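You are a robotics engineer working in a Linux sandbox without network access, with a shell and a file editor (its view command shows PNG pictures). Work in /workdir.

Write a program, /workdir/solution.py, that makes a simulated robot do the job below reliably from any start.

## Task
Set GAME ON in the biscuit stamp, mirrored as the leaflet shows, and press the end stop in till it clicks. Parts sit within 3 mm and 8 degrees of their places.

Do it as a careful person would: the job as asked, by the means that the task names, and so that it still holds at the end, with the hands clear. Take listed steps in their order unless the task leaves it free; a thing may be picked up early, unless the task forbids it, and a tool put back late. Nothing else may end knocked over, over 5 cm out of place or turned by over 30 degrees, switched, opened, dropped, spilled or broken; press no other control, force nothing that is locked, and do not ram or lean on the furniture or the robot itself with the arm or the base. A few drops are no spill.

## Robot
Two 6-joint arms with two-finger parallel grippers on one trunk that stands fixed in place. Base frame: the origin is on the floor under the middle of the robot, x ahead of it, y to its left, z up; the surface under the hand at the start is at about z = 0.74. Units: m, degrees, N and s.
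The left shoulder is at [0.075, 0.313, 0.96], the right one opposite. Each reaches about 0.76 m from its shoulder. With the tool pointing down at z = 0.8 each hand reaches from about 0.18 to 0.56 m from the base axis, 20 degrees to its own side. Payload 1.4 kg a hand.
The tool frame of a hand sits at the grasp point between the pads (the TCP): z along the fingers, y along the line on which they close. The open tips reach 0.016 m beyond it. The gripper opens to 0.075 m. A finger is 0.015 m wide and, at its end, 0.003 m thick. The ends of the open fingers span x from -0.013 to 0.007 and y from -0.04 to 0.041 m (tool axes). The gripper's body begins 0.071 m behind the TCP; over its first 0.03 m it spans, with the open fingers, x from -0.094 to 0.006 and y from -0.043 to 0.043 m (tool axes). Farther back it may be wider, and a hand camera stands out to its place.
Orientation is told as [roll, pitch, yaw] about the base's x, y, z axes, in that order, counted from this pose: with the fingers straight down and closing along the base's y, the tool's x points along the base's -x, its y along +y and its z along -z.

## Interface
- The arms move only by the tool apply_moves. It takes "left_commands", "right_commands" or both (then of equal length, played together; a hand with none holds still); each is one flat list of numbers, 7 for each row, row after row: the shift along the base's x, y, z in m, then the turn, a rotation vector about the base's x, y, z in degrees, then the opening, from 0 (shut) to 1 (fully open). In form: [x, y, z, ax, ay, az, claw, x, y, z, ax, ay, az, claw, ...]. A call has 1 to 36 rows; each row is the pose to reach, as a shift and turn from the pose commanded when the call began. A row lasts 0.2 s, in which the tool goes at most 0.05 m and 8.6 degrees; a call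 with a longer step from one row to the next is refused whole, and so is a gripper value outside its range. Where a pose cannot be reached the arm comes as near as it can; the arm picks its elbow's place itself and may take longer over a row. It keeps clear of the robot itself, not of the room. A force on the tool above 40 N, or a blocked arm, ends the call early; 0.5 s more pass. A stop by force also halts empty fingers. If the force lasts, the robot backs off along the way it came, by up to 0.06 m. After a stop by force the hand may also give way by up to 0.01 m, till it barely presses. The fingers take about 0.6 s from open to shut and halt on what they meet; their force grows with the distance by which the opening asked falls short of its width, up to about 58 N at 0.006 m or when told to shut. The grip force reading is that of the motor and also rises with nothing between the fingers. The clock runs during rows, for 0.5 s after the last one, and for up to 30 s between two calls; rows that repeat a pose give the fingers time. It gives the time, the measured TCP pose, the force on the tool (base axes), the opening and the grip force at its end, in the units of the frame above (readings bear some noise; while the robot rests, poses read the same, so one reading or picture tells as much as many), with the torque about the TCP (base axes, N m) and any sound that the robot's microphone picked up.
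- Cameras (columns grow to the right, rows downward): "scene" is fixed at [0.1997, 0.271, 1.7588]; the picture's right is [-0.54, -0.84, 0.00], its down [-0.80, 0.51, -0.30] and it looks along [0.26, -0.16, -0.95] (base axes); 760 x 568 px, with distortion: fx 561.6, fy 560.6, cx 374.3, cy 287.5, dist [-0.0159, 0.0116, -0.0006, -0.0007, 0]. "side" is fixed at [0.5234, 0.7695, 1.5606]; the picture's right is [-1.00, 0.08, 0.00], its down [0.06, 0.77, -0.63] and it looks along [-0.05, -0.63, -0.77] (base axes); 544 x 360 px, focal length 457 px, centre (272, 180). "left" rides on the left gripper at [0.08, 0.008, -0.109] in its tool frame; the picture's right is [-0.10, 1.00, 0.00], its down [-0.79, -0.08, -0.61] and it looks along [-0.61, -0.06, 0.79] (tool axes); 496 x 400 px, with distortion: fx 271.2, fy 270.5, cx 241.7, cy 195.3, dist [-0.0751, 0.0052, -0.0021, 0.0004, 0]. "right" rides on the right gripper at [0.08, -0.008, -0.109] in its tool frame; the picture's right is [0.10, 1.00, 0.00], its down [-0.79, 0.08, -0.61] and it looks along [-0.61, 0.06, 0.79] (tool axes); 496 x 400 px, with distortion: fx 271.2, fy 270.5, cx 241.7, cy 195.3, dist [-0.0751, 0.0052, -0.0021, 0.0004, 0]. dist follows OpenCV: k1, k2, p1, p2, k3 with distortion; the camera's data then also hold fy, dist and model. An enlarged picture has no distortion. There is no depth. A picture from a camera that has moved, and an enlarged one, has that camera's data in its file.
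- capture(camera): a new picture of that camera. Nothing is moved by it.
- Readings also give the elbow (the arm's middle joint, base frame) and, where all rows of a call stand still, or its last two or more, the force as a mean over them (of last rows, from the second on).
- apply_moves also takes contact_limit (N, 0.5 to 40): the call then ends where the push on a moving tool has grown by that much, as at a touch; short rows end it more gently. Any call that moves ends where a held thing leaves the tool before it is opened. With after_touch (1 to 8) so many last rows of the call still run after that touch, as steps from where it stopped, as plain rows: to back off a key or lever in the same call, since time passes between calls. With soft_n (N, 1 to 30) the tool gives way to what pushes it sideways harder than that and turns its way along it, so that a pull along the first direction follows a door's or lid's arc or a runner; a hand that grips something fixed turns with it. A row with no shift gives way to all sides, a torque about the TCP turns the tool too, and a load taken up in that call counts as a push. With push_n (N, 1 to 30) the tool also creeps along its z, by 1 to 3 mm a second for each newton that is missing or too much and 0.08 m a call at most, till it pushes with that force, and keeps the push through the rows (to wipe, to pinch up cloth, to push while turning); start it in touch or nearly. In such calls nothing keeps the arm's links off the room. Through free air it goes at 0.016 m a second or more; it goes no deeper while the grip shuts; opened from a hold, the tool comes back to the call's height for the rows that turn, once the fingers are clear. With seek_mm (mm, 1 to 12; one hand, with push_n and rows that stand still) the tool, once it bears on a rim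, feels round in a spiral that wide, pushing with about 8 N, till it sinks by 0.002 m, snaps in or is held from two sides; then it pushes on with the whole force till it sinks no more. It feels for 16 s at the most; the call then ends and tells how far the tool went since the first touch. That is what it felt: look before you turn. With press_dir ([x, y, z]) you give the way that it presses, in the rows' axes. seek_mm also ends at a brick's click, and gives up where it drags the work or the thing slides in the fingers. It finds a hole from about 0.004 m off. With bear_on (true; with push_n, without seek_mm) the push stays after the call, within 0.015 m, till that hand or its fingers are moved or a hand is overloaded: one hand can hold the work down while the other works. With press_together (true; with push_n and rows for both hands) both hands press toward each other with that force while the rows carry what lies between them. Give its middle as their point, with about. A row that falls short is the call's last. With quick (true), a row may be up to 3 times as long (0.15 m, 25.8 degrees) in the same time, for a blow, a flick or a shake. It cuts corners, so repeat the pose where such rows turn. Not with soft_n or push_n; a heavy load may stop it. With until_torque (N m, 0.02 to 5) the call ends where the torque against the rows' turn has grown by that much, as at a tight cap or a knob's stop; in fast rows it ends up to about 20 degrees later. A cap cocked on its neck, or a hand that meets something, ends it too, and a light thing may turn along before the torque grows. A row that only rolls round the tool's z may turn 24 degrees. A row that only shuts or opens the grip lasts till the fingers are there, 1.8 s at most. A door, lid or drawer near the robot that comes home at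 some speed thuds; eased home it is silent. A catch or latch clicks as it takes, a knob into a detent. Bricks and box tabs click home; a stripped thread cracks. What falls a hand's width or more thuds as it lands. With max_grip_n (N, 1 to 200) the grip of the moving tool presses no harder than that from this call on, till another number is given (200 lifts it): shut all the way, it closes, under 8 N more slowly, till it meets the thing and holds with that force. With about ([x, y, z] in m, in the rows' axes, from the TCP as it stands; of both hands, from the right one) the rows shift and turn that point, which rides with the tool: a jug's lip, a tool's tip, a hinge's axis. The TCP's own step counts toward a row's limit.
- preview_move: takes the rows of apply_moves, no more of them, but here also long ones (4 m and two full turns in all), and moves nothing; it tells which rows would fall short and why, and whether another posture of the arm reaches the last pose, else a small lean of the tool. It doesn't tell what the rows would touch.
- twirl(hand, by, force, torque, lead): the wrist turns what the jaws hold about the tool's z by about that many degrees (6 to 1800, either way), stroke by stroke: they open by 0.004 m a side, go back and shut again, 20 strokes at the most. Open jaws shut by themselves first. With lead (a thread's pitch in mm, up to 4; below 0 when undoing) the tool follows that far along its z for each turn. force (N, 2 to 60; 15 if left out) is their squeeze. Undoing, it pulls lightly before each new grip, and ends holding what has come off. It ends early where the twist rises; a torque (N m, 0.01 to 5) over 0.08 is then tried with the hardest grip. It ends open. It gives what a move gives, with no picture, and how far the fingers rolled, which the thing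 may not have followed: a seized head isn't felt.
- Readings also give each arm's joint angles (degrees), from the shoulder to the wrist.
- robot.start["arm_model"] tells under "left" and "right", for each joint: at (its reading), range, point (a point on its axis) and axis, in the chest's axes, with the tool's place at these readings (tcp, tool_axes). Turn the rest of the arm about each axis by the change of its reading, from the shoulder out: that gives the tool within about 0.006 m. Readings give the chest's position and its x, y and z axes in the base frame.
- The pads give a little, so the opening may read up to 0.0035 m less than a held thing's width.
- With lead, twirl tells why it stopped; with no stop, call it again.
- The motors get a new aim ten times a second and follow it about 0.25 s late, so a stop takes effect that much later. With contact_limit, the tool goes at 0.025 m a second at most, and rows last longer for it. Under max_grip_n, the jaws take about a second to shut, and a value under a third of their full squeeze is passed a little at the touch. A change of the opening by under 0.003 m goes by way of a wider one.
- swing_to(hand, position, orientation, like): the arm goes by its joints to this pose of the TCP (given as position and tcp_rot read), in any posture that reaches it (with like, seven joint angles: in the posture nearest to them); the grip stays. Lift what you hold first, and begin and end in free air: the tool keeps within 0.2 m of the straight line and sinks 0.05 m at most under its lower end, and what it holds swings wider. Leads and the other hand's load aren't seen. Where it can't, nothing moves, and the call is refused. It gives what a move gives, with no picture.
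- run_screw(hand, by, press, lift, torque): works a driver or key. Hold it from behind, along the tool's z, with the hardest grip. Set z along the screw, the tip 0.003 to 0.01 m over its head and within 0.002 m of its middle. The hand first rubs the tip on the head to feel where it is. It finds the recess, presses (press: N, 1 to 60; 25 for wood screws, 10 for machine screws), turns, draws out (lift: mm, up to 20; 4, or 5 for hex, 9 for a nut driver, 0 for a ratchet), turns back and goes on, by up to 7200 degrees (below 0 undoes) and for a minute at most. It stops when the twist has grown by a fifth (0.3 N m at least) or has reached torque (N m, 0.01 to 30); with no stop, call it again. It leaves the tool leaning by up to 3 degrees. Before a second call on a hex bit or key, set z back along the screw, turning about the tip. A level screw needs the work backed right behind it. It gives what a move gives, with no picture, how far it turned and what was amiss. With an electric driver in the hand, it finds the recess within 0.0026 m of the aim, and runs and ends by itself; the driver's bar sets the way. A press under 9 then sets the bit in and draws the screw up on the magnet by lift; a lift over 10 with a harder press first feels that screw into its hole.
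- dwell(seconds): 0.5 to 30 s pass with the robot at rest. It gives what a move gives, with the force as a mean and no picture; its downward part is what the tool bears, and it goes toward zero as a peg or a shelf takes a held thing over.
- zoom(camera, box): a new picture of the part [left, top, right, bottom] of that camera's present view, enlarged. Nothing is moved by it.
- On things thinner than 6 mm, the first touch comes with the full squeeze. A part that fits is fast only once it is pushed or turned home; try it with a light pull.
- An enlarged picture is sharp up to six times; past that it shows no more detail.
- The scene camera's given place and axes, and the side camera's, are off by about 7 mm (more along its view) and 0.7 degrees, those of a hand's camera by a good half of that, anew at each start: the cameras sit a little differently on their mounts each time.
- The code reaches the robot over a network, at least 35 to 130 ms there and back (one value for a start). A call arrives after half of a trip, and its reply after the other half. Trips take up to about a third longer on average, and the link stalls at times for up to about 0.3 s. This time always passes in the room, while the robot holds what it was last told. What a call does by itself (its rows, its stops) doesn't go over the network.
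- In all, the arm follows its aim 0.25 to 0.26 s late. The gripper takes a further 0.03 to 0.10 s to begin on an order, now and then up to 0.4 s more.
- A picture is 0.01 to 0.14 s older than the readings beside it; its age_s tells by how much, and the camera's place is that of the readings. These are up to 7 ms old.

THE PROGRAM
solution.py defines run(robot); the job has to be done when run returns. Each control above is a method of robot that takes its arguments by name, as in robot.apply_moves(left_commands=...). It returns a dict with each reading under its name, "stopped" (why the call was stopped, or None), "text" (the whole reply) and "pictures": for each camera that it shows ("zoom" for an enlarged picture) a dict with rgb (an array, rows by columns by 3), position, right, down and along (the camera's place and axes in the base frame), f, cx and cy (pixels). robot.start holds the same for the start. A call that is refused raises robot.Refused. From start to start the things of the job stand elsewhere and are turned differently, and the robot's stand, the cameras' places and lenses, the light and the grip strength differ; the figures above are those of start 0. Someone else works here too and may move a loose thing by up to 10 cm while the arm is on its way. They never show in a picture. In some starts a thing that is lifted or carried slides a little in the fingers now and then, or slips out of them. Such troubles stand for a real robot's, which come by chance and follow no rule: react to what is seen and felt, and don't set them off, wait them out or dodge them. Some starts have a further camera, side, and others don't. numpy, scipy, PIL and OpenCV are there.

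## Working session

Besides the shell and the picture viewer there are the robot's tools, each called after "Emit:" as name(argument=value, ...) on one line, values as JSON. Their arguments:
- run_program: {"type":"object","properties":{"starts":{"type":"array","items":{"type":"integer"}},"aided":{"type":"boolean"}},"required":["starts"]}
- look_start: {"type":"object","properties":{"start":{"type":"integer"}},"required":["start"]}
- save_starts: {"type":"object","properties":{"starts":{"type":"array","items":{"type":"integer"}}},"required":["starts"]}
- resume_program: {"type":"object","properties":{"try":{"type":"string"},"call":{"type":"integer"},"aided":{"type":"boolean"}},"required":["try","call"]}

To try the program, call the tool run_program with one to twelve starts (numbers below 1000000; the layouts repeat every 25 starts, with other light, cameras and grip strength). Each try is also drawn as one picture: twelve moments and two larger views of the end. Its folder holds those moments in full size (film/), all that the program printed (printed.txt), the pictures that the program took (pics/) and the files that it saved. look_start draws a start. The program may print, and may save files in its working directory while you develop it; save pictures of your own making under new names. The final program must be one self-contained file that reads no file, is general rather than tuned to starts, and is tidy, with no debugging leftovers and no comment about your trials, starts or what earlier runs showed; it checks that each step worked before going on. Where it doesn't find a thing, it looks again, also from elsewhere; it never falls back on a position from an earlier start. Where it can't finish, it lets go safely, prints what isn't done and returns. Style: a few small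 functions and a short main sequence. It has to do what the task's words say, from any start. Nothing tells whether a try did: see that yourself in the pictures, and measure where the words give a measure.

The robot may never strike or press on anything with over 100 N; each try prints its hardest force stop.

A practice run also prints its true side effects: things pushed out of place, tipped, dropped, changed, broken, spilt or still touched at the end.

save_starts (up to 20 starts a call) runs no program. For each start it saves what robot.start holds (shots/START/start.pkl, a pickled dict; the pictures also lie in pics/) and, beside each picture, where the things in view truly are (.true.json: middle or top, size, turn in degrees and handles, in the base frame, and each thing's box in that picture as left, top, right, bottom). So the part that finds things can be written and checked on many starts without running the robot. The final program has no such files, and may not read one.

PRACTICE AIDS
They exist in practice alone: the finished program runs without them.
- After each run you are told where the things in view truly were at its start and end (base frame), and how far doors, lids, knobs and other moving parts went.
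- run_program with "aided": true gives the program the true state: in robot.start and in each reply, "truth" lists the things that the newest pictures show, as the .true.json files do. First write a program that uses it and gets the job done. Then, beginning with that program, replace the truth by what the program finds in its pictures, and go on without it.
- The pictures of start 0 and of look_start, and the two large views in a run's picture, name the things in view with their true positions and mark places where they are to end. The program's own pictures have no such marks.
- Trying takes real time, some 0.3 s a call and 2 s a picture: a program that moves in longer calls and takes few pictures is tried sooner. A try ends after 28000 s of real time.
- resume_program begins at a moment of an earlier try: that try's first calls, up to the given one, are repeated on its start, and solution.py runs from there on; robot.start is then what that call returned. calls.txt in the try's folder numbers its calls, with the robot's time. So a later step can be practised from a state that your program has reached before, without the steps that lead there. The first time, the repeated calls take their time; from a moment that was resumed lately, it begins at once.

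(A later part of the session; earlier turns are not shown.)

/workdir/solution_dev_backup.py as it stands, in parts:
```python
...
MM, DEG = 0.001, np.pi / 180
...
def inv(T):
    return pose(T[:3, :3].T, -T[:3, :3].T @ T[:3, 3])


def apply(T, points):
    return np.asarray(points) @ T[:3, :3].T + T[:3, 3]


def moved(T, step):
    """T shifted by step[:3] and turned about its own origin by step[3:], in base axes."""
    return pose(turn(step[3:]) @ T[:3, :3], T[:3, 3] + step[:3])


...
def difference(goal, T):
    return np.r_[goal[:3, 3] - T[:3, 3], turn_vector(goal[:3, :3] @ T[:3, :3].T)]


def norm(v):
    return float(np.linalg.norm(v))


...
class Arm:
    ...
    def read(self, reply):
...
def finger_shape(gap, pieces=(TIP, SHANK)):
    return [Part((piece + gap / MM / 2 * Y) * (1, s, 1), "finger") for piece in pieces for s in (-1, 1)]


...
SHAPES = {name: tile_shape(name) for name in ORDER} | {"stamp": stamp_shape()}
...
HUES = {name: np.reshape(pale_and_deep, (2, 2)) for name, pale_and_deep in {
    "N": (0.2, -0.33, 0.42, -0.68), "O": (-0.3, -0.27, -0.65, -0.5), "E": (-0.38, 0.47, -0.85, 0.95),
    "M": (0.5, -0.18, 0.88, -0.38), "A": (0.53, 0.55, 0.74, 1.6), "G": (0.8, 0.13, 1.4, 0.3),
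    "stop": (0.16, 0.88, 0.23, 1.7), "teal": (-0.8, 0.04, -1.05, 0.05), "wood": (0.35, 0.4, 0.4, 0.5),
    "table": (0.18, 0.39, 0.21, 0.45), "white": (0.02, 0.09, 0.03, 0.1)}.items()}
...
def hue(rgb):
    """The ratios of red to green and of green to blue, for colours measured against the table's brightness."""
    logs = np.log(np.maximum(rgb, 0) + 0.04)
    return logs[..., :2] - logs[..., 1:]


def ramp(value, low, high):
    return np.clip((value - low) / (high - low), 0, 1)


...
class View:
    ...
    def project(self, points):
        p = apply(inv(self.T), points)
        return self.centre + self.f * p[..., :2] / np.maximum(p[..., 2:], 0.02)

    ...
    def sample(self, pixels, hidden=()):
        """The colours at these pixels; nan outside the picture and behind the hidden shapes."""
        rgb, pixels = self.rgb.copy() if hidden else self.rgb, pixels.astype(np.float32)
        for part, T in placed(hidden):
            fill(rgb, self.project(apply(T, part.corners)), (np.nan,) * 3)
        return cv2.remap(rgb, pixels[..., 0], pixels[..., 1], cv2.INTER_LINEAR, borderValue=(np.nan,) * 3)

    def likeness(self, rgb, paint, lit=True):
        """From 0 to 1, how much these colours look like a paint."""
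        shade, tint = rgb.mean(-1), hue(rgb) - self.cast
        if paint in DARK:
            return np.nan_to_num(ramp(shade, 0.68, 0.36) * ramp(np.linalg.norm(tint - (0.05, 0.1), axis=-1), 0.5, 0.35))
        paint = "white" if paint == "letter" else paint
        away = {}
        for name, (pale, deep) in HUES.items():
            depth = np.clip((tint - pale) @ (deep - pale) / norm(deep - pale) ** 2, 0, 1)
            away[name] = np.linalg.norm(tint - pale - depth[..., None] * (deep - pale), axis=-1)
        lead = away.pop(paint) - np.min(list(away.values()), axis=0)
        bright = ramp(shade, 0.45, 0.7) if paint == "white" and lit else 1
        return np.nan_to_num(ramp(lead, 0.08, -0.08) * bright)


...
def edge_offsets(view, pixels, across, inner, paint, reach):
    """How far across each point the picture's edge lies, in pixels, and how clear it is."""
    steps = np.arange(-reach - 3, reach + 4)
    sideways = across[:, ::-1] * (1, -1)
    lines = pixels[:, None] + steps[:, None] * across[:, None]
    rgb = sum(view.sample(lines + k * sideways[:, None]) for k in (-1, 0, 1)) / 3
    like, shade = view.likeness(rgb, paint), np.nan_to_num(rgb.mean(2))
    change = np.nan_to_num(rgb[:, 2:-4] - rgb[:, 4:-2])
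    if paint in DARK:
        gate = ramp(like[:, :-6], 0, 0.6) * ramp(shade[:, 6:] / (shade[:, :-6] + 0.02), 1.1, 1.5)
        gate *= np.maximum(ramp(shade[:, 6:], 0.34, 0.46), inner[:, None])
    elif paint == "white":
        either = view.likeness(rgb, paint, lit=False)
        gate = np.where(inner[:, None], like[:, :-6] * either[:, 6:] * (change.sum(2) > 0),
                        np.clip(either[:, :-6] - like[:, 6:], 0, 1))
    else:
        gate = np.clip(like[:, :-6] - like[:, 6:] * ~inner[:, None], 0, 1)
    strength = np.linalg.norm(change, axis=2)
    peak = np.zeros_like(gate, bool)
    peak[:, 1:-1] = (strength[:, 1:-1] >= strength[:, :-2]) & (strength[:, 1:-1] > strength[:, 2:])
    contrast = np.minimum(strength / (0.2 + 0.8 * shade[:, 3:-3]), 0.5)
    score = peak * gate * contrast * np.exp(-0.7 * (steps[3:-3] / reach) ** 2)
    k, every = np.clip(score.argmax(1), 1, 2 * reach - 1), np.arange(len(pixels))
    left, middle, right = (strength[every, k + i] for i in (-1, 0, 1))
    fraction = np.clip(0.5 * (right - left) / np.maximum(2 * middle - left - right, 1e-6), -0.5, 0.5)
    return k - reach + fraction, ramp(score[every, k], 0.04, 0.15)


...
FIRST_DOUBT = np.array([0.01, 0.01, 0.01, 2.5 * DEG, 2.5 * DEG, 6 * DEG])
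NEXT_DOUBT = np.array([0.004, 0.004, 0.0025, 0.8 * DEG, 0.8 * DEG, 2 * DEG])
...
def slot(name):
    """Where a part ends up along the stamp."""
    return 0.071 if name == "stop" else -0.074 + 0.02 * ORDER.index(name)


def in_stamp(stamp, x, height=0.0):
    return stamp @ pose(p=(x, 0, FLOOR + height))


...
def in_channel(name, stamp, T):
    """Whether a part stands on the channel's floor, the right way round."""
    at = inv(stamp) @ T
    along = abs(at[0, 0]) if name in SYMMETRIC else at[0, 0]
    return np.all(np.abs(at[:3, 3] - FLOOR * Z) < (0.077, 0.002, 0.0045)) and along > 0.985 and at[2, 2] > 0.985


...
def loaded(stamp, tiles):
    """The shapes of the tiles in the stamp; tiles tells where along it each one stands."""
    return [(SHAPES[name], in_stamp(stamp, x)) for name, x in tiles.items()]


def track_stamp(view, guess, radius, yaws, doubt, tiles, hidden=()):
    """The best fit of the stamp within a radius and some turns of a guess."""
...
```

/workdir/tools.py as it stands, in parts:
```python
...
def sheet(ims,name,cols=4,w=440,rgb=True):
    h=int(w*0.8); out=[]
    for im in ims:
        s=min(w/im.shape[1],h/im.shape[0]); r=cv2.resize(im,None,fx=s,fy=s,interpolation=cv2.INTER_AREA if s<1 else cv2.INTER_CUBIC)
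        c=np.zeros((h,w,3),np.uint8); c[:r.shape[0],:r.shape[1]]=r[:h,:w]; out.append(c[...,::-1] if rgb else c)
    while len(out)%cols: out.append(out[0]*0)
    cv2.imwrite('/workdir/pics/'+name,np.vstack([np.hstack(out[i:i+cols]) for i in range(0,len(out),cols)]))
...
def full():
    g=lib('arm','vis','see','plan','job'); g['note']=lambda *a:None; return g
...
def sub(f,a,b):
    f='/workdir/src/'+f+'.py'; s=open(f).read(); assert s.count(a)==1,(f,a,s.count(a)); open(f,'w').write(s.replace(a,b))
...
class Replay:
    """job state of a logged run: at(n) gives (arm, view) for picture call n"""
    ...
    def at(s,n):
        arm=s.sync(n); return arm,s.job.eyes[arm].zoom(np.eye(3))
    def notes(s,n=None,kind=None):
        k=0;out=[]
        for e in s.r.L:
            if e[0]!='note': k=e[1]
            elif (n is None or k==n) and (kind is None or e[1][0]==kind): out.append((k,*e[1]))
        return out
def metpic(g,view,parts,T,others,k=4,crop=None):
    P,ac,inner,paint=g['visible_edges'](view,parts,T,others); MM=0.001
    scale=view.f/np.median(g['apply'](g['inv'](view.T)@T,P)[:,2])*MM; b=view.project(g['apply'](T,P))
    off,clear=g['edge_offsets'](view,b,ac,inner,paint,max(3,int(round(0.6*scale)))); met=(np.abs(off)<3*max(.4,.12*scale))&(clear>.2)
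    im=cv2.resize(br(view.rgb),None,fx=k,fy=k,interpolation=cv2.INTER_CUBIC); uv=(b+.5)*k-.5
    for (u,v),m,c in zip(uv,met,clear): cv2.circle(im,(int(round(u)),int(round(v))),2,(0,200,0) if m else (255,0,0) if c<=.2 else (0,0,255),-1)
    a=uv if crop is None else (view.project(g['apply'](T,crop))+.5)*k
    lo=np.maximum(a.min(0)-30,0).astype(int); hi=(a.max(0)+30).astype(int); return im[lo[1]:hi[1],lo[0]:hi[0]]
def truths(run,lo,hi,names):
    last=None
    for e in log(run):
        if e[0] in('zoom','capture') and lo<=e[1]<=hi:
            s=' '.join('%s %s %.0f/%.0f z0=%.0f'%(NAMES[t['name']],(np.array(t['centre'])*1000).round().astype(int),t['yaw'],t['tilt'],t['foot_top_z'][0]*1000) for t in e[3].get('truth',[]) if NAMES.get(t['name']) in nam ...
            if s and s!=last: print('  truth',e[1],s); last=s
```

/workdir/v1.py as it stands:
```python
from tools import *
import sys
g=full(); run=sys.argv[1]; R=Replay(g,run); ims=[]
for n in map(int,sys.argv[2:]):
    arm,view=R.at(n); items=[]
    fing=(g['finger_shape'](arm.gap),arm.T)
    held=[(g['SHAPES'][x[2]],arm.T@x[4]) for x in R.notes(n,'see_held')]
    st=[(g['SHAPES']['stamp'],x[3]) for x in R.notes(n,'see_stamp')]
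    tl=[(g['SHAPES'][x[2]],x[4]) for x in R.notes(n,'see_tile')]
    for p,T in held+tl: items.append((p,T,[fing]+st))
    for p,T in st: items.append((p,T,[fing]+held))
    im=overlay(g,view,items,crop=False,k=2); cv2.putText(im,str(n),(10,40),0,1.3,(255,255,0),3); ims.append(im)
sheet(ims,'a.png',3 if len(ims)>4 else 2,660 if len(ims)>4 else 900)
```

View /workdir/pics/a.png

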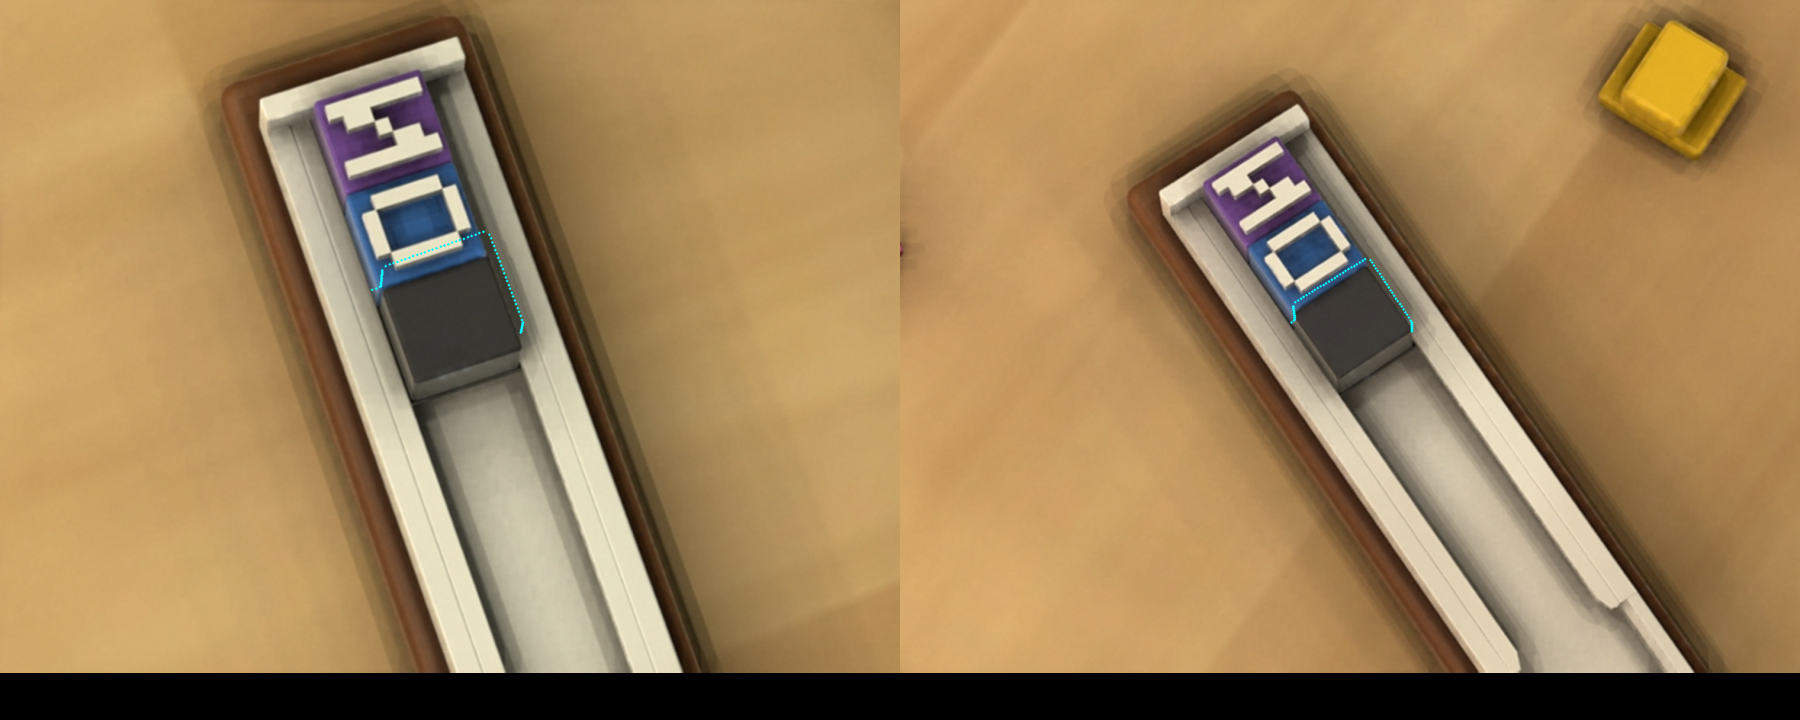

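```bash
cd /workdir; export OMP_NUM_THREADS=1; python3 lg.py 012_start36 SETBACK slide off press pushed run-up | cut -c1-130 | head -90
```

```text
11 off N [31.6 369.4 -17.5 -0.2 0.3 -14.2]
55 off N [143.7 -0.3 0.0 -0.8 0.0 0.1]
55 slide 0.60 right R(tilt 10) 0.09 0.20
66 run-up [-3.2 0.3 -1.0 -0.1 0.1 -0.0]
67 pushed 74.68 [-1.1 0.8 -1.8 -0.2 0.4 0.0] [-3.5 -4.0 0.6] [0.0 0.0 0.0]
68 pushed 68.68 [-1.1 -1.2 -1.1 0.1 0.6 -0.2] [-3.2 -2.8 0.9] [0.0 0.0 0.0]
70 pushed 61.68 [-16.9 7.0 -8.5 0.1 0.1 0.1] [-3.3 -3.9 0.8] [-17.1 6.1 9.9]
71 SETBACK N it jams in the channel
77 off N [143.9 -0.2 0.1 -0.7 0.0 0.2]
77 press 0.00 right R(tilt 0)
93 off N [144.3 0.3 -0.1 0.1 0.0 0.2]
93 slide 0.60 right R(tilt 10) 0.09 0.18
104 run-up [-1.2 2.4 0.3 -0.0 0.1 0.2]
105 pushed 75.27 [-0.9 -1.4 -0.1 -0.0 0.2 -0.1] [-3.1 -1.5 1.5] [0.0 0.0 0.0]
106 pushed 69.27 [-3.2 -0.9 -1.3 -0.1 0.6 0.3] [-3.2 -3.4 0.8] [0.0 0.0 0.0]
108 pushed 62.27 [-16.3 6.0 -8.9 -0.0 0.3 -0.2] [-3.8 -2.4 1.4] [-16.8 5.5 9.9]
109 SETBACK N it jams in the channel
115 off N [144.7 -0.2 0.1 -0.7 -0.0 0.3]
115 press 0.00 right R(tilt 0)
131 off N [145.0 0.4 -0.1 0.0 0.0 0.2]
131 slide 0.62 right R(tilt 10) 0.09 0.16
142 run-up [-2.0 3.0 -0.8 -0.0 0.0 -0.2]
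143 pushed 76.02 [0.5 -0.3 -0.8 -0.1 -0.0 -0.1] [-3.2 -2.8 0.8] [0.0 0.0 0.0]
144 pushed 70.02 [0.2 -0.0 0.1 -0.0 0.1 0.1] [-3.6 -2.1 1.2] [0.0 0.0 0.0]
146 pushed 63.02 [-0.1 -0.3 0.5 -0.0 0.1 0.2] [-3.7 -2.6 1.4] [-0.3 -0.2 0.2]
148 pushed 55.02 [-2.0 -0.4 -0.4 -0.0 0.1 0.1] [-4.1 -2.6 2.1] [-0.6 -0.1 0.6]
150 pushed 26.02 [2.5 -1.3 1.3 0.1 -0.3 0.1] [-4.8 -3.3 -0.1] [-0.8 -1.4 0.3]
152 pushed -8.98 [0.1 -1.0 -0.9 0.2 -0.1 -0.4] [-4.8 -3.7 0.9] [-1.2 -1.8 0.7]
154 pushed -43.98 [-1.3 0.7 -0.7 -0.3 0.1 -0.1] [-6.1 -3.6 0.3] [-1.6 -2.5 1.0]
156 pushed -68.00 [1.1 -1.1 0.2 -0.1 0.0 0.2] [-4.7 -1.9 1.4] [-2.0 -3.0 1.2]
164 off N [-0.3 -0.5 -0.0 0.1 -0.1 0.2]
168 off O [21.7 -123.7 -18.9 0.4 0.3 -112.1]
213 off O [125.2 -0.3 -0.0 -0.3 -0.1 0.3]
213 slide 0.60 right R(tilt 10) 0.09 0.43
224 run-up [-0.7 0.5 0.0 -0.1 0.1 -0.2]
225 pushed 76.23 [-0.7 0.6 -0.7 -0.2 0.4 -0.1] [-3.2 -2.1 1.5] [0.0 0.0 0.0]
226 pushed 70.23 [-3.2 -2.1 -0.7 -0.2 0.7 0.1] [-3.1 -3.0 0.5] [0.0 0.0 0.0]
228 pushed 63.23 [-15.2 6.9 -10.3 -0.3 0.6 0.2] [-4.3 -2.6 -0.7] [-14.5 6.7 9.8]
229 SETBACK O it jams in the channel
234 off O [125.1 -0.3 0.0 -0.0 -0.1 0.5]
234 press 0.00 right R(tilt 0)
252 off O [125.5 -0.4 -0.1 0.2 -0.1 0.7]
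252 slide 0.60 right R(tilt 10) 0.09 0.49
265 run-up [-1.2 2.9 -0.4 -0.1 -0.1 0.3]
266 pushed 76.46 [-0.2 0.7 -0.7 0.1 0.1 -0.4] [-4.5 -2.5 1.7] [0.0 0.0 0.0]
267 pushed 70.46 [-3.5 -1.8 -0.9 -0.0 0.6 0.1] [-4.3 -2.6 0.5] [0.0 0.0 0.0]
269 pushed 63.46 [-15.0 6.1 -9.5 0.1 0.3 0.1] [-4.8 -2.7 0.5] [-16.2 5.4 9.5]
270 SETBACK O it jams in the channel
275 off O [125.6 -0.4 -0.0 0.3 -0.1 0.8]
275 press 0.00 right R(tilt 0)
292 off O [125.6 -0.6 -0.1 0.2 -0.1 1.1]
292 slide 0.85 right R(tilt 10) 0.09 0.46
303 run-up [-3.2 2.4 -0.5 -0.2 0.3 0.1]
304 pushed 76.57 [0.1 -1.5 -0.8 -0.2 0.1 -0.2] [-3.6 -2.8 1.4] [0.0 0.0 0.0]
305 pushed 70.57 [1.3 2.2 1.0 0.1 -0.2 0.0] [-3.9 -2.2 1.5] [0.0 0.0 0.0]
307 pushed 63.57 [-1.2 -1.7 -0.7 0.1 -0.0 -0.1] [-4.8 -2.3 0.9] [-0.7 -0.4 0.5]
309 pushed 55.57 [0.4 1.3 0.4 0.2 -0.1 -0.1] [-3.1 -3.2 0.9] [-0.4 -0.5 0.3]
311 pushed 26.57 [-0.1 -1.4 -0.0 -0.3 0.2 0.0] [-4.3 -3.3 0.0] [-0.7 -1.5 0.2]
313 pushed -8.43 [-0.4 -0.7 0.7 -0.1 -0.0 0.3] [-4.0 -3.3 1.1] [-1.2 -2.2 0.5]
315 pushed -43.43 [-1.4 -1.4 -0.9 0.4 -0.0 0.1] [-6.3 -2.9 1.4] [-1.7 -2.8 0.7]
317 pushed -48.00 [0.5 0.3 -0.3 0.0 0.1 -0.1] [-6.7 -4.4 1.0] [-1.8 -2.5 0.6]
324 off O [-0.1 -0.5 -0.0 0.1 0.1 0.7]
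329 off blank [211.8 -185.3 -19.4 0.7 0.2 -88.1]
363 off blank [106.4 -0.3 0.0 0.0 0.0 0.3]
363 slide 0.60 right R(tilt 10) 0.09 0.45
374 run-up [0.2 2.7 -0.2 -0.1 0.1 -0.2]
375 pushed 77.38 [-0.9 0.1 -1.1 -0.1 0.1 0.2] [-2.9 -3.5 0.8] [0.0 0.0 0.0]
376 pushed 71.38 [-5.0 -0.9 0.1 0.1 0.4 0.2] [-5.1 -2.1 0.6] [0.0 0.0 0.0]
378 pushed 64.38 [-14.8 6.5 -9.1 0.1 0.2 -0.4] [-4.1 -3.5 1.6] [-15.7 6.5 9.6]
379 SETBACK blank it jams in the channel
384 off blank [106.1 -0.3 0.1 -0.0 0.0 0.3]
384 press 0.03 right R(tilt 0)
400 off blank [106.6 -0.3 0.0 -0.0 0.0 0.3]
400 slide 0.64 right R(tilt 10) 0.09 0.47
413 run-up [0.0 2.2 0.6 -0.0 0.0 -0.2]
414 pushed 77.63 [-2.1 -0.3 -0.2 -0.3 0.2 0.1] [-3.9 -3.2 0.1] [0.0 0.0 0.0]
415 pushed 71.63 [-4.5 -1.0 -0.8 0.0 0.8 0.1] [-4.2 -2.7 1.2] [0.0 0.0 0.0]
417 pushed 64.63 [-14.5 6.3 -9.6 0.0 0.4 0.0] [-5.1 -3.6 1.7] [-15.1 6.4 9.6]
418 SETBACK blank it jams in the channel
423 off blank [106.8 -0.3 0.1 -0.0 0.0 0.2]
423 press 0.10 right R(tilt 5)
440 off blank [107.1 -0.3 0.0 -0.0 0.1 0.1]
440 slide 0.88 right R(tilt 15) 0.10 0.00
451 run-up [-0.9 4.8 1.4 0.1 -0.1 -0.0]
453 pushed 78.13 [0.6 1.1 0.9 0.1 0.1 -0.2] [-3.4 -2.5 0.0] [0.0 0.0 0.0]
454 pushed 72.13 [-3.0 -0.7 -1.0 -0.2 0.2 0.2] [-3.7 -3.0 1.7] [0.0 0.0 0.0]
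456 pushed 65.13 [0.2 -1.8 -1.0 -0.2 0.1 0.0] [-5.1 -2.5 0.9] [-0.7 -0.1 0.7]
458 pushed 57.13 [0.9 0.1 1.2 -0.0 -0.1 -0.3] [-4.4 -2.4 1.8] [-0.6 -0.6 0.4]
460 pushed 28.13 [-0.1 -0.2 0.4 0.0 -0.0 0.1] [-5.0 -3.3 0.9] [-0.7 -1.1 0.0]
462 pushed -6.87 [0.2 -0.9 0.4 -0.0 -0.1 -0.0] [-5.1 -4.0 0.9] [-1.0 -2.0 0.4]
```

```bash
cd /workdir; export OMP_NUM_THREADS=1; python3 -c "
from tools import *
truths('012_start36',55,150,('N','stamp'))"; python3 lg.py 012_start36 58 72 moves | cut -c1-140; python3 v1.py 012_start36 66 70 108 146
```

```text
  truth 55 stamp [436 -46 756] -177/0 z0=740 N [367 -50 768] -177/0 z0=758
  truth 70 stamp [451 -46 756] -178/0 z0=740 N [381 -49 768] -177/0 z0=758
  truth 74 stamp [451 -46 756] -178/0 z0=740 N [382 -49 768] -177/0 z0=758
  truth 90 stamp [451 -46 756] -178/0 z0=740 N [381 -49 768] -177/0 z0=758
  truth 108 stamp [465 -45 756] -178/0 z0=740 N [395 -48 768] -178/0 z0=758
  truth 112 stamp [466 -45 756] -178/0 z0=740 N [395 -48 768] -178/0 z0=758
  truth 146 stamp [466 -45 756] -178/0 z0=740 N [403 -47 768] -178/0 z0=758
  truth 148 stamp [466 -45 756] -178/0 z0=740 N [408 -47 768] -178/0 z0=758
  truth 150 stamp [466 -45 756] -178/0 z0=740 N [442 -46 768] -176/0 z0=758
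58 see_stamp 0.78 <429.3 -34.3 727.5|0.1 -0.5 -178.9>
   59 r t=129 rows=6 cmd=[-8.6 -3.9 -49.7] p=[318.8 -35.4 789.2] F=[1.5 -0.2 2.3] gap=0.2  
60 see_stamp 0.79 <429.0 -37.1 728.7|-0.1 -0.6 -179.0>
   61 r t=131 rows=3 cmd=[0.7 -1.3 -6.1] p=[318.5 -36.3 783.2] F=[0.1 -0.9 2.1] gap=0.2  
   62 r t=132 rows=3 cmd=[1.0 -0.3 -7.1] p=[320.4 -36.2 776.7] F=[0.2 0.1 1.2] gap=0.2  
   63 r t=133 rows=4 cmd=[9.0 5.9 13.5] p=[324.3 -34.4 777.0] F=[1.5 3.0 -1.5] gap=0.2  
   64 r t=134 rows=3 cmd=[5.3 -5.9 -9.6] p=[327.0 -37.5 776.2] F=[-3.5 -2.8 1.8] gap=0.2  
   65 r t=136 rows=3 cmd=[1.8 2.9 -1.2] p=[329.6 -37.8 775.4] F=[-2.8 -2.4 0.0] gap=0.2  
66 see_stamp 0.76 <430.1 -38.5 729.0|-0.1 -0.7 -179.1>
66 run-up [-3.2 0.3 -1.0 -0.1 0.1 -0.0]
   67 r t=140 rows=4 cmd=[8.0 -0.4 0.4] p=[336.7 -37.2 774.5] F=[-3.5 -4.0 0.6] gap=0.2  
67 pushed 74.68 [-1.1 0.8 -1.8 -0.2 0.4 0.0] [-3.5 -4.0 0.6] [0.0 0.0 0.0]
   68 r t=141 rows=4 cmd=[7.3 -0.2 1.9] p=[342.7 -39.1 775.1] F=[-3.2 -2.8 0.9] gap=0.2  
68 pushed 68.68 [-1.1 -1.2 -1.1 0.1 0.6 -0.2] [-3.2 -2.8 0.9] [0.0 0.0 0.0]
   69 r t=142 rows=4 cmd=[9.4 -0.8 1.4] p=[351.1 -36.7 777.2] F=[-3.3 -3.9 0.8] gap=0.2  
70 see_stamp 0.70 <447.4 -44.3 738.7|-1.8 -0.5 -179.8>
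70 pushed 61.68 [-16.9 7.0 -8.5 0.1 0.1 0.1] [-3.3 -3.9 0.8] [-17.1 6.1 9.9]
   71 r t=147 rows=8 cmd=[3.0 3.0 70.4] p=[353.3 -38.0 830.5] F=[-1.2 0.4 -3.0] gap=0.2  
71 SETBACK N it jams in the channel
   72 r t=155 rows=36 cmd=[-98.3 -181.0 48.1] p=[267.6 -214.9 892.4] F=[2.9 1.5 0.5] gap=0.2  
```

View /workdir/pics/a.png

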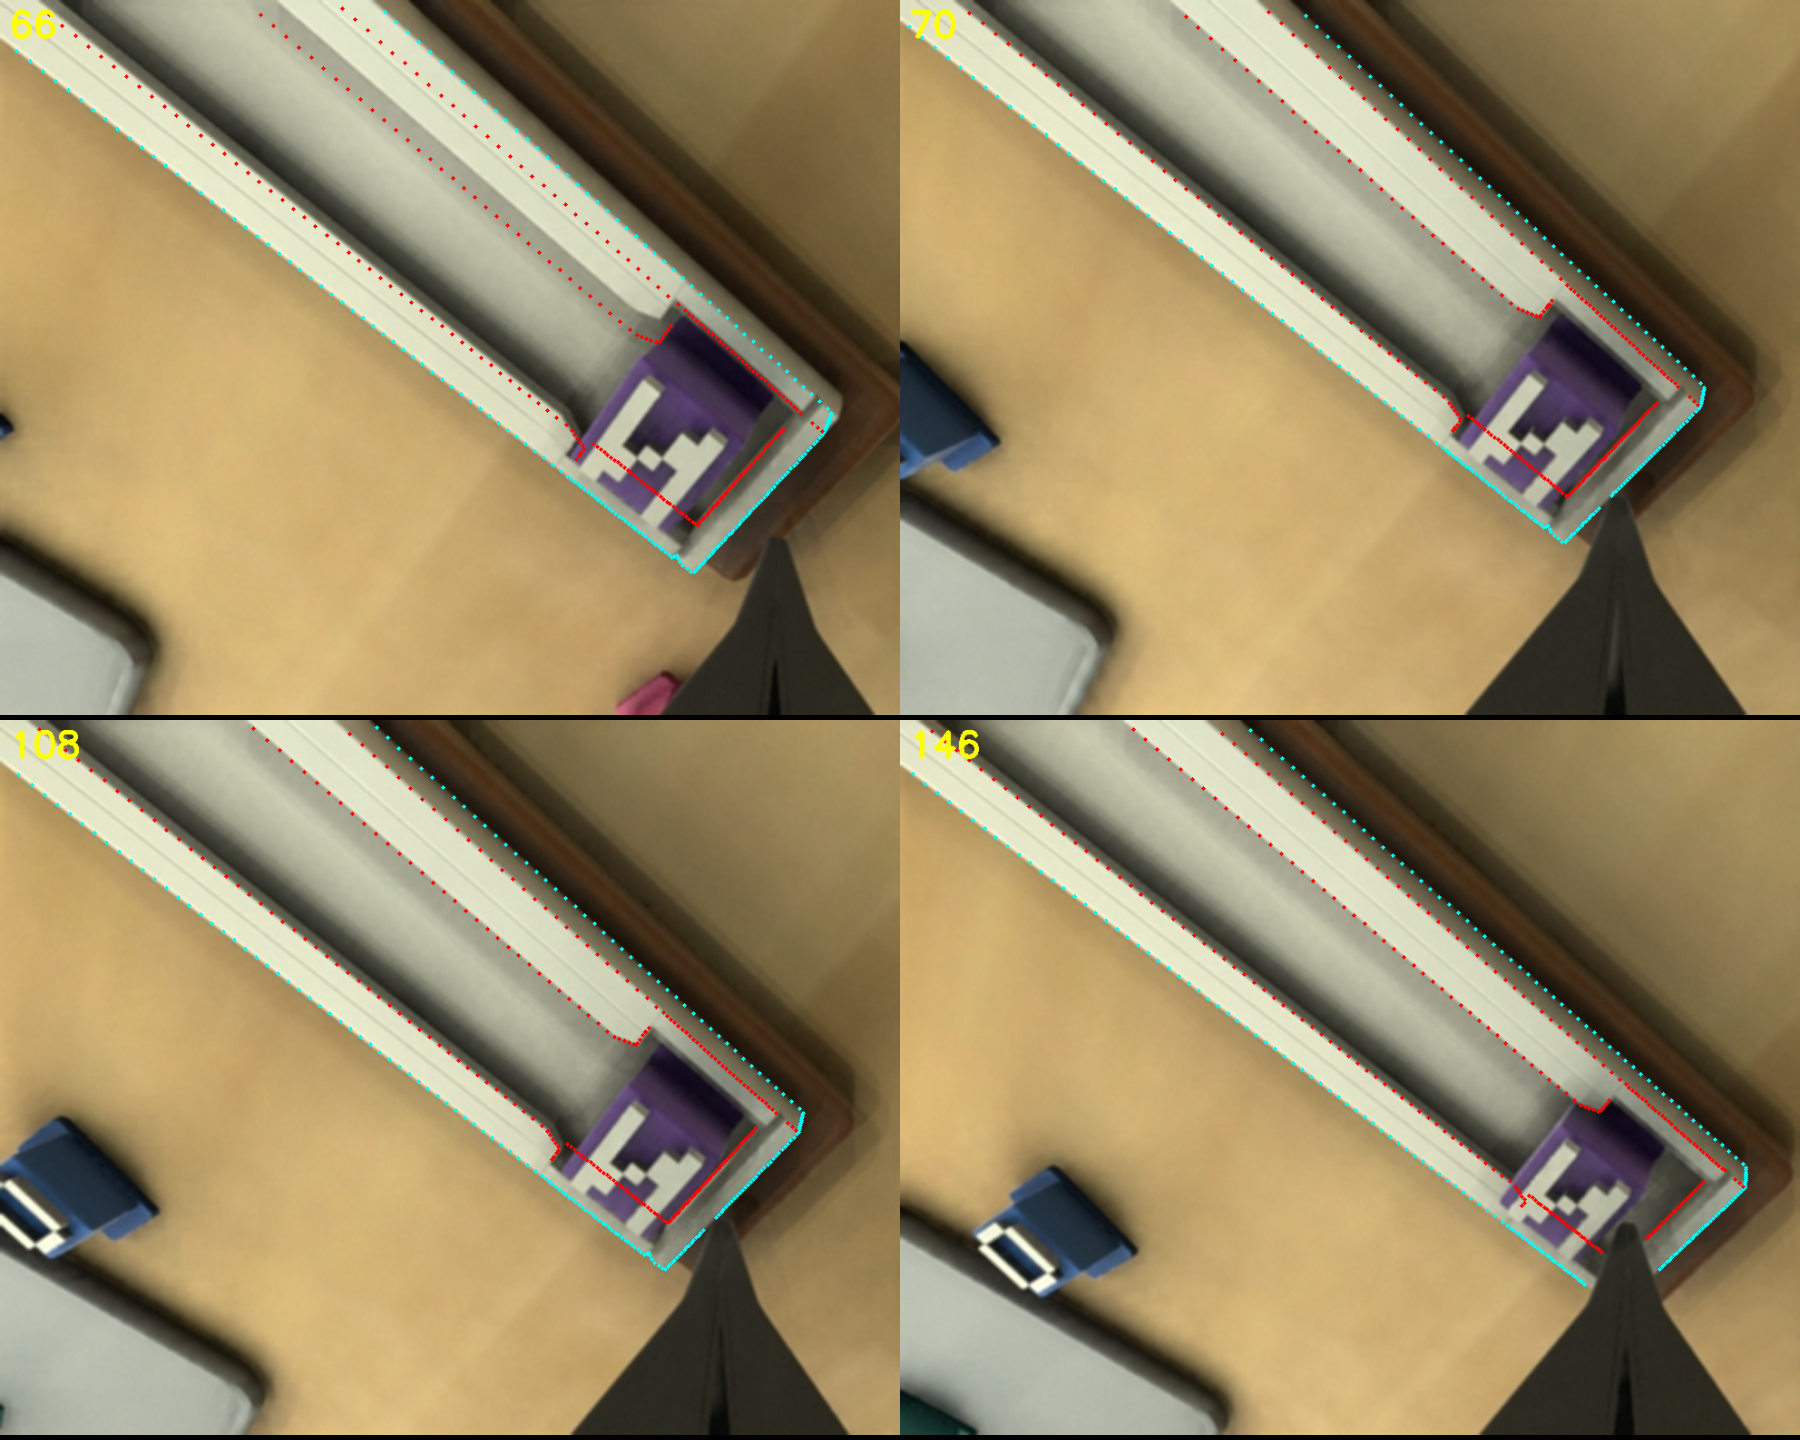

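```bash
cd /workdir; export OMP_NUM_THREADS=1; cat > c1.py <<'E'
from tools import *
import sys
g=full(); globals().update(g)
for run in sys.argv[1:]:
    R=Replay(g,run); notes=R.notes(None,'see_stamp'); rows=[]; zs={'left':[],'right':[]}
    for i,(n,_,share,T) in enumerate(notes):
        cam=[e for e in R.r.L if e[0]=='zoom' and e[1]==n][0][2]['camera']; zs[cam].append(T[2,3]*1000)
        if i%6 or share<0.6: continue
        arm,view=R.at(n); eye=apply(inv(T),view.T[:3,3])
        if abs(eye[1])<0.05: continue
        s=np.sign(eye[1]); xs=np.arange(-80,81,2.)
        hid=[(finger_shape(arm.gap),arm.T)]
        f=lambda y,z: view.sample(view.project(apply(T,np.array([[(x,s*y,z) for x in xs]])*MM)),hid)[0]
        out=[]
        for c in (f(18,24.4),f(20.65,21.5),f(20.65,16.5),f(22.5,14)):
            c=c[np.isfinite(c[:,0])]
            if len(c)<10: break
            m=np.median(c,0); out+=[m.mean(),*(hue(m)-view.cast)]
        else: rows.append([n,*out])
    print(run,{k:np.percentile(v,[0,10,50,90,100]).round(0) for k,v in zs.items() if v})
    for r in rows[::max(1,len(rows)//3)][:3]: print('   %4d top %.2f (%.2f %.2f) upper %.2f (%.2f %.2f) lower %.2f (%.2f %.2f) wood %.2f (%.2f %.2f)'%tuple(r))
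E
python3 c1.py 012_start{25,26,28,29,30,31} > o1.txt & python3 c1.py 012_start{32,33,34,35,36} > o2.txt; wait; cat o1.txt o2.txt
```

```text
012_start25 {'left': array([737., 739., 740., 742., 743.]), 'right': array([743., 744., 746., 747., 748.])}
     25 top 1.73 (0.00 0.09) upper 1.45 (0.00 0.08) lower 1.32 (0.00 0.07) wood 0.46 (0.31 0.33)
    268 top 1.65 (-0.00 0.11) upper 1.47 (0.02 0.11) lower 1.35 (0.01 0.09) wood 0.46 (0.32 0.37)
    386 top 1.43 (0.00 0.09) upper 1.33 (0.01 0.09) lower 1.17 (0.00 0.07) wood 0.40 (0.34 0.35)
012_start26 {'left': array([740., 740., 741., 742., 743.]), 'right': array([737., 738., 741., 741., 742.])}
     50 top 1.56 (0.01 0.12) upper 0.83 (0.08 0.19) lower 0.69 (0.08 0.19) wood 0.23 (0.33 0.43)
    162 top 1.70 (-0.01 0.09) upper 1.37 (0.04 0.13) lower 1.25 (0.05 0.11) wood 0.48 (0.34 0.36)
    245 top 1.53 (0.00 0.10) upper 1.31 (0.05 0.15) lower 1.19 (0.05 0.14) wood 0.47 (0.32 0.32)
012_start28 {'left': array([745., 745., 746., 746., 746.]), 'right': array([736., 737., 739., 741., 742.])}
     24 top 1.79 (0.00 0.11) upper 1.21 (0.05 0.16) lower 1.05 (0.05 0.15) wood 0.41 (0.30 0.34)
    119 top 1.80 (-0.00 0.10) upper 1.33 (0.05 0.13) lower 1.15 (0.05 0.13) wood 0.42 (0.35 0.39)
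    314 top 1.39 (0.01 0.10) upper 1.02 (0.06 0.15) lower 0.92 (0.05 0.15) wood 0.39 (0.30 0.29)
012_start29 {'right': array([736., 737., 738., 739., 740.])}
     23 top 1.54 (0.00 0.10) upper 0.91 (0.05 0.14) lower 0.80 (0.05 0.15) wood 0.33 (0.29 0.30)
    204 top 1.53 (-0.01 0.08) upper 0.91 (0.04 0.15) lower 0.77 (0.05 0.14) wood 0.30 (0.33 0.35)
    336 top 1.49 (-0.00 0.08) upper 0.91 (0.05 0.14) lower 0.78 (0.06 0.14) wood 0.31 (0.30 0.33)
012_start30 {'left': array([747., 747., 748., 750., 750.]), 'right': array([741., 741., 743., 745., 745.])}
     51 top 1.33 (0.01 0.12) upper 0.65 (0.08 0.22) lower 0.53 (0.09 0.21) wood 0.15 (0.32 0.38)
    136 top 1.30 (0.00 0.11) upper 0.66 (0.07 0.21) lower 0.50 (0.08 0.23) wood 0.14 (0.38 0.40)
    201 top 1.32 (0.01 0.11) upper 0.66 (0.07 0.22) lower 0.51 (0.09 0.22) wood 0.14 (0.33 0.36)
012_start31 {'left': array([739., 739., 740., 741., 742.]), 'right': array([731., 731., 733., 736., 738.])}
     52 top 1.32 (-0.00 0.10) upper 0.66 (0.07 0.22) lower 0.50 (0.09 0.25) wood 0.16 (0.36 0.37)
    140 top 1.28 (0.00 0.09) upper 0.64 (0.09 0.23) lower 0.51 (0.11 0.25) wood 0.15 (0.38 0.39)
    239 top 1.54 (-0.00 0.10) upper 0.88 (0.09 0.23) lower 0.66 (0.09 0.24) wood 0.24 (0.36 0.45)
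012_start32 {'left': array([746., 746., 746., 747., 748.]), 'right': array([729., 739., 741., 745., 745.])}
     50 top 1.35 (0.01 0.12) upper 0.63 (0.08 0.24) lower 0.51 (0.09 0.24) wood 0.22 (0.28 0.31)
    162 top 1.54 (-0.00 0.09) upper 1.55 (0.04 0.13) lower 1.37 (0.03 0.11) wood 0.42 (0.38 0.44)
    392 top 0.90 (0.03 0.10) upper 0.66 (0.06 0.22) lower 0.57 (0.08 0.23) wood 0.22 (0.31 0.32)
012_start33 {'left': array([733., 734., 740., 745., 746.]), 'right': array([741., 742., 744., 745., 747.])}
    113 top 1.66 (-0.01 0.06) upper 1.24 (0.05 0.13) lower 1.11 (0.05 0.12) wood 0.37 (0.43 0.53)
    270 top 1.59 (0.02 0.11) upper 0.93 (0.05 0.15) lower 0.70 (0.06 0.15) wood 0.19 (0.35 0.43)
    428 top 1.46 (0.03 0.06) upper 1.30 (0.06 0.12) lower 1.15 (0.05 0.11) wood 0.38 (0.43 0.53)
012_start34 {'left': array([743., 743., 745., 746., 747.]), 'right': array([748., 749., 750., 751., 752.])}
     27 top 1.72 (0.01 0.11) upper 1.16 (0.04 0.14) lower 1.01 (0.04 0.14) wood 0.38 (0.29 0.31)
    231 top 1.64 (0.00 0.12) upper 1.29 (0.04 0.14) lower 1.07 (0.04 0.14) wood 0.37 (0.33 0.39)
    477 top 1.35 (0.03 0.09) upper 1.25 (0.03 0.13) lower 1.04 (0.03 0.13) wood 0.37 (0.33 0.35)
012_start35 {'left': array([739., 740., 743., 746., 752.]), 'right': array([738., 738., 740., 744., 744.])}
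     46 top 1.53 (0.00 0.08) upper 1.26 (0.05 0.11) lower 1.13 (0.05 0.10) wood 0.37 (0.39 0.44)
     64 top 1.51 (-0.01 0.08) upper 1.27 (0.05 0.12) lower 1.15 (0.05 0.11) wood 0.37 (0.39 0.41)
    350 top 1.49 (-0.00 0.07) upper 1.25 (0.05 0.11) lower 1.10 (0.05 0.09) wood 0.34 (0.41 0.46)
012_start36 {'left': array([743., 744., 744., 744., 744.]), 'right': array([728., 729., 740., 743., 744.])}
     25 top 1.53 (0.01 0.13) upper 0.70 (0.08 0.24) lower 0.58 (0.09 0.25) wood 0.19 (0.31 0.44)
    269 top 1.36 (0.01 0.11) upper 0.67 (0.08 0.24) lower 0.52 (0.10 0.24) wood 0.16 (0.30 0.39)
    518 top 1.32 (0.01 0.12) upper 0.67 (0.09 0.24) lower 0.52 (0.10 0.23) wood 0.18 (0.26 0.36)
```

```bash
cd /workdir; export OMP_NUM_THREADS=1; python3 - <<'E'
from tools import *
sub('vis','''    def likeness(self, rgb, paint, lit=True):
        """From 0 to 1, how much these colours look like a paint."""''','''    def likeness(self, rgb, paint, lit=True):
        """From 0 to 1, how much these colours look like a paint. Unlit white takes some of the table's tint."""''')
sub('vis','''        for name, (pale, deep) in HUES.items():
''','''        for name, (pale, deep) in (HUES if lit else HUES | {"white": np.array([(0.02, 0.09), (0.09, 0.25)])}).items():
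''')
sub('vis','''                        np.clip(either[:, :-6] - like[:, 6:], 0, 1))''','''                        np.clip(either[:, :-6] - either[:, 6:] * ramp(shade[:, 6:], 0.3, 0.45), 0, 1))''')
sub('see','''    return [(SHAPES[name], in_stamp(stamp, x)) for name, x in tiles.items()]''','''    return [(SHAPES[name], in_stamp(stamp, x, 0.0025 * (name == "stop"))) for name, x in tiles.items()]''')
E
cat > b6.py <<'E'
# stamp fits in hand views: old against new code, from disturbed guesses
from tools import *
import sys
new=full(); old={}
exec(compile(''.join(open(f'/workdir/src_old/{n}.py').read() for n in('arm','vis','see','plan','job')),'old','exec'),old); old['note']=lambda*a:None
globals().update(new)
def state(R):
    """per see_stamp: tiles, held"""
    out=[]; done=[]; cur=None; x=None; held=None; n=0
    for e in R.r.L:
        if e[0]!='note': n=e[1]; continue
        v=e[1]
        if v[0]=='survey':
            if cur is not None and v[1]!=cur: done.append(cur)
            cur=v[1]; at=inv(v[2])@v[3]; x=at[0,3] if in_channel(cur,v[2],v[3]) else None; firstlook=True
            if x is not None: held=None
        if v[0]=='see_held': held=v[3]
        if v[0]=='pushed': x=min(x,v[1]*MM-0.006) if x is not None else x
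        if v[0]=='see_stamp':
            out.append((n,v[1],v[2],{**{d:slot(d) for d in done},**({cur:x} if x is not None else {})},(cur,held) if x is None else None,firstlook)); firstlook=False
    return out
if __name__=='__main__':
  for run in sys.argv[1:]:
    Rs={'old':Replay(old,run),'new':Replay(new,run)}; rng=np.random.default_rng(1); res={'old':[],'new':[]}; k=0
    for n,share,T,tiles,held,fl in state(Rs['new']):
        k+=1
        if not(fl or k%9==0): continue
        guess=moved(T,np.r_[rng.normal(0,6*MM,2),rng.normal(0,3*MM),rng.normal(0,1.2*DEG,3)] *(1 if fl else 0.3))
        for key,g in(('old',old),('new',new)):
            arm,view=Rs[key].at(n); hid=[(g['finger_shape'](arm.gap),arm.T)]+([(g['SHAPES'][held[0]],arm.T@held[1])] if held else [])
            s,F=g['track_stamp'](view,guess,0.035 if fl else 0.014,(np.arange(-8,9,2) if fl else np.arange(-2,3,2))*DEG,FIRST_DOUBT if fl else NEXT_DOUBT,tiles,hid)
            res[key].append((n,fl,s,F[2,3]*1000,*difference(F,T)[:3]*1000))
    o,w=np.array(res['old']),np.array(res['new'])
    print(run,len(o),'share old',np.percentile(o[:,2],[0,25,50]),'new',np.percentile(w[:,2],[0,25,50]))
    for a,b in zip(o,w):
        if max(norm(a[4:]),norm(b[4:]))>2.5 or b[2]<0.55: print('   %4d %d old %.2f z %.0f'%tuple(a[:4]),a[4:].round(1),'new %.2f z %.0f'%tuple(b[2:4]),b[4:].round(1))
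    sys.stdout.flush()
E
timeout 560 python3 b6.py 012_start{36,25,31} > o1.txt 2>&1 & timeout 560 python3 b6.py 012_start{32,33,29} > o2.txt 2>&1; wait; cat o1.txt o2.txt
```

```text
012_start36 49 share old [0.59 0.83 0.9 ] new [0.59 0.86 0.9 ]
     25 1 old 0.82 z 743 [-0.  -0.1  0.1] new 0.78 z 747 [-5.2 -4.4  3.5]
     58 1 old 0.83 z 727 [-0.1  0.3 -0.3] new 0.88 z 738 [ 0.9 -4.9 10.3]
     60 0 old 0.80 z 729 [-0.   0.1 -0.1] new 0.69 z 737 [ 0.8 -5.3  8.7]
     96 1 old 0.83 z 728 [-0.  -0.1  0. ] new 0.87 z 738 [ 1.1 -5.2 10.5]
    134 1 old 0.81 z 727 [ -1.1   6.6 -11.9] new 0.90 z 738 [-0.   0.2 -0.2]
    216 1 old 0.83 z 727 [-0.1  0.5 -0.6] new 0.85 z 738 [ 0.6 -5.4 10.6]
    255 1 old 0.83 z 727 [-0.1  0.2 -0.3] new 0.87 z 738 [ 0.9 -5.5 10.9]
    366 1 old 0.83 z 727 [-0.2  0.6 -0.7] new 0.82 z 738 [ 0.8 -5.2 10.5]
    403 1 old 0.84 z 727 [-0.1  1.1 -1.1] new 0.86 z 738 [ 0.7 -5.4 10.8]
    505 1 old 0.85 z 728 [-0.   0.1 -0.2] new 0.93 z 739 [ 0.7 -5.2 10.5]
    544 1 old 0.84 z 728 [-0.   0.2 -0.3] new 0.86 z 739 [ 0.5 -5.  10.3]
    573 1 old 0.86 z 739 [-0.3 -5.7 10.6] new 0.95 z 739 [-0.3 -5.6 10.5]
    581 0 old 0.78 z 728 [-0.   0.5 -0.5] new 0.72 z 739 [ 0.7 -8.3 10.5]
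012_start25 41 share old [0.52 0.53 0.86] new [0.73 0.82 0.88]
012_start32 26 share old [0.74 0.86 0.88] new [0.77 0.86 0.89]
    531 1 old 0.83 z 728 [-0.6  4.6 -9.4] new 0.95 z 737 [-0.   0.1 -0.1]
    574 1 old 0.80 z 747 [-4.2 -1.3  3.8] new 0.89 z 743 [-0.1  0.1  0. ]
012_start33 24 share old [0.7  0.84 0.89] new [0.71 0.83 0.89]
012_start29 27 share old [0.54 0.87 0.89] new [0.57 0.86 0.89]
     87 1 old 0.93 z 738 [-0.5 -3.1 -0.2] new 0.83 z 738 [-0.4 -3.2 -0.3]
    176 1 old 0.91 z 739 [-0.4 -3.5 -0.6] new 0.87 z 739 [-0.4 -3.5 -0.6]
    459 1 old 0.91 z 739 [-0.3 -3.2 -0.3] new 0.91 z 739 [-0.4 -3.2 -0.3]
```

```bash
cd /workdir; export OMP_NUM_THREADS=1; cat > v4.py <<'E'
from b6 import *
ims=[]
for a in sys.argv[1:]:
    run,n=a.split(':'); n=int(n); R=Replay(new,run); rng=np.random.default_rng(0)
    _,share,T,tiles,held,fl=[s for s in state(R) if s[0]==n][0]
    arm,view=R.at(n); hid=[(finger_shape(arm.gap),arm.T)]+([(SHAPES[held[0]],arm.T@held[1])] if held else [])
    ims.append(metpic(new,view,SHAPES['stamp'],T,[*loaded(T,tiles),*hid],k=3)); out=[]
    for i in range(5):
        guess=moved(T,np.r_[rng.normal(0,6*MM,2),rng.normal(0,3*MM),rng.normal(0,1.2*DEG,3)])
        s,F=track_stamp(view,guess,0.035,np.arange(-8,9,2)*DEG,FIRST_DOUBT,tiles,hid); d=apply(inv(T),F[:3,3])*1e3; print(a,'%.2f %.2f'%(share,s),d.round(1),tiles.keys()); out.append((norm(d),F))
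    F=max(out,key=first)[1]; ims.append(metpic(new,view,SHAPES['stamp'],F,[*loaded(F,tiles),*hid],k=3))
sheet(ims,'a.png',2,900)
E
python3 v4.py 012_start36:25 012_start29:87
```

```text
012_start36:25 0.81 0.78 [5.4 4.  3.5] dict_keys([])
012_start36:25 0.81 0.77 [5.4 4.1 3.5] dict_keys([])
012_start36:25 0.81 0.77 [5.4 4.  3.5] dict_keys([])
012_start36:25 0.81 0.77 [5.4 4.  3.5] dict_keys([])
012_start36:25 0.81 0.77 [5.4 4.  3.5] dict_keys([])
012_start29:87 0.80 0.83 [ 3.1 -0.1 -0.3] dict_keys(['N'])
012_start29:87 0.80 0.83 [ 3.2 -0.1 -0.5] dict_keys(['N'])
012_start29:87 0.80 0.83 [ 3.2 -0.1 -0.4] dict_keys(['N'])
012_start29:87 0.80 0.83 [ 3.1 -0.1 -0.1] dict_keys(['N'])
012_start29:87 0.80 0.83 [ 3.2 -0.1 -0.4] dict_keys(['N'])
```

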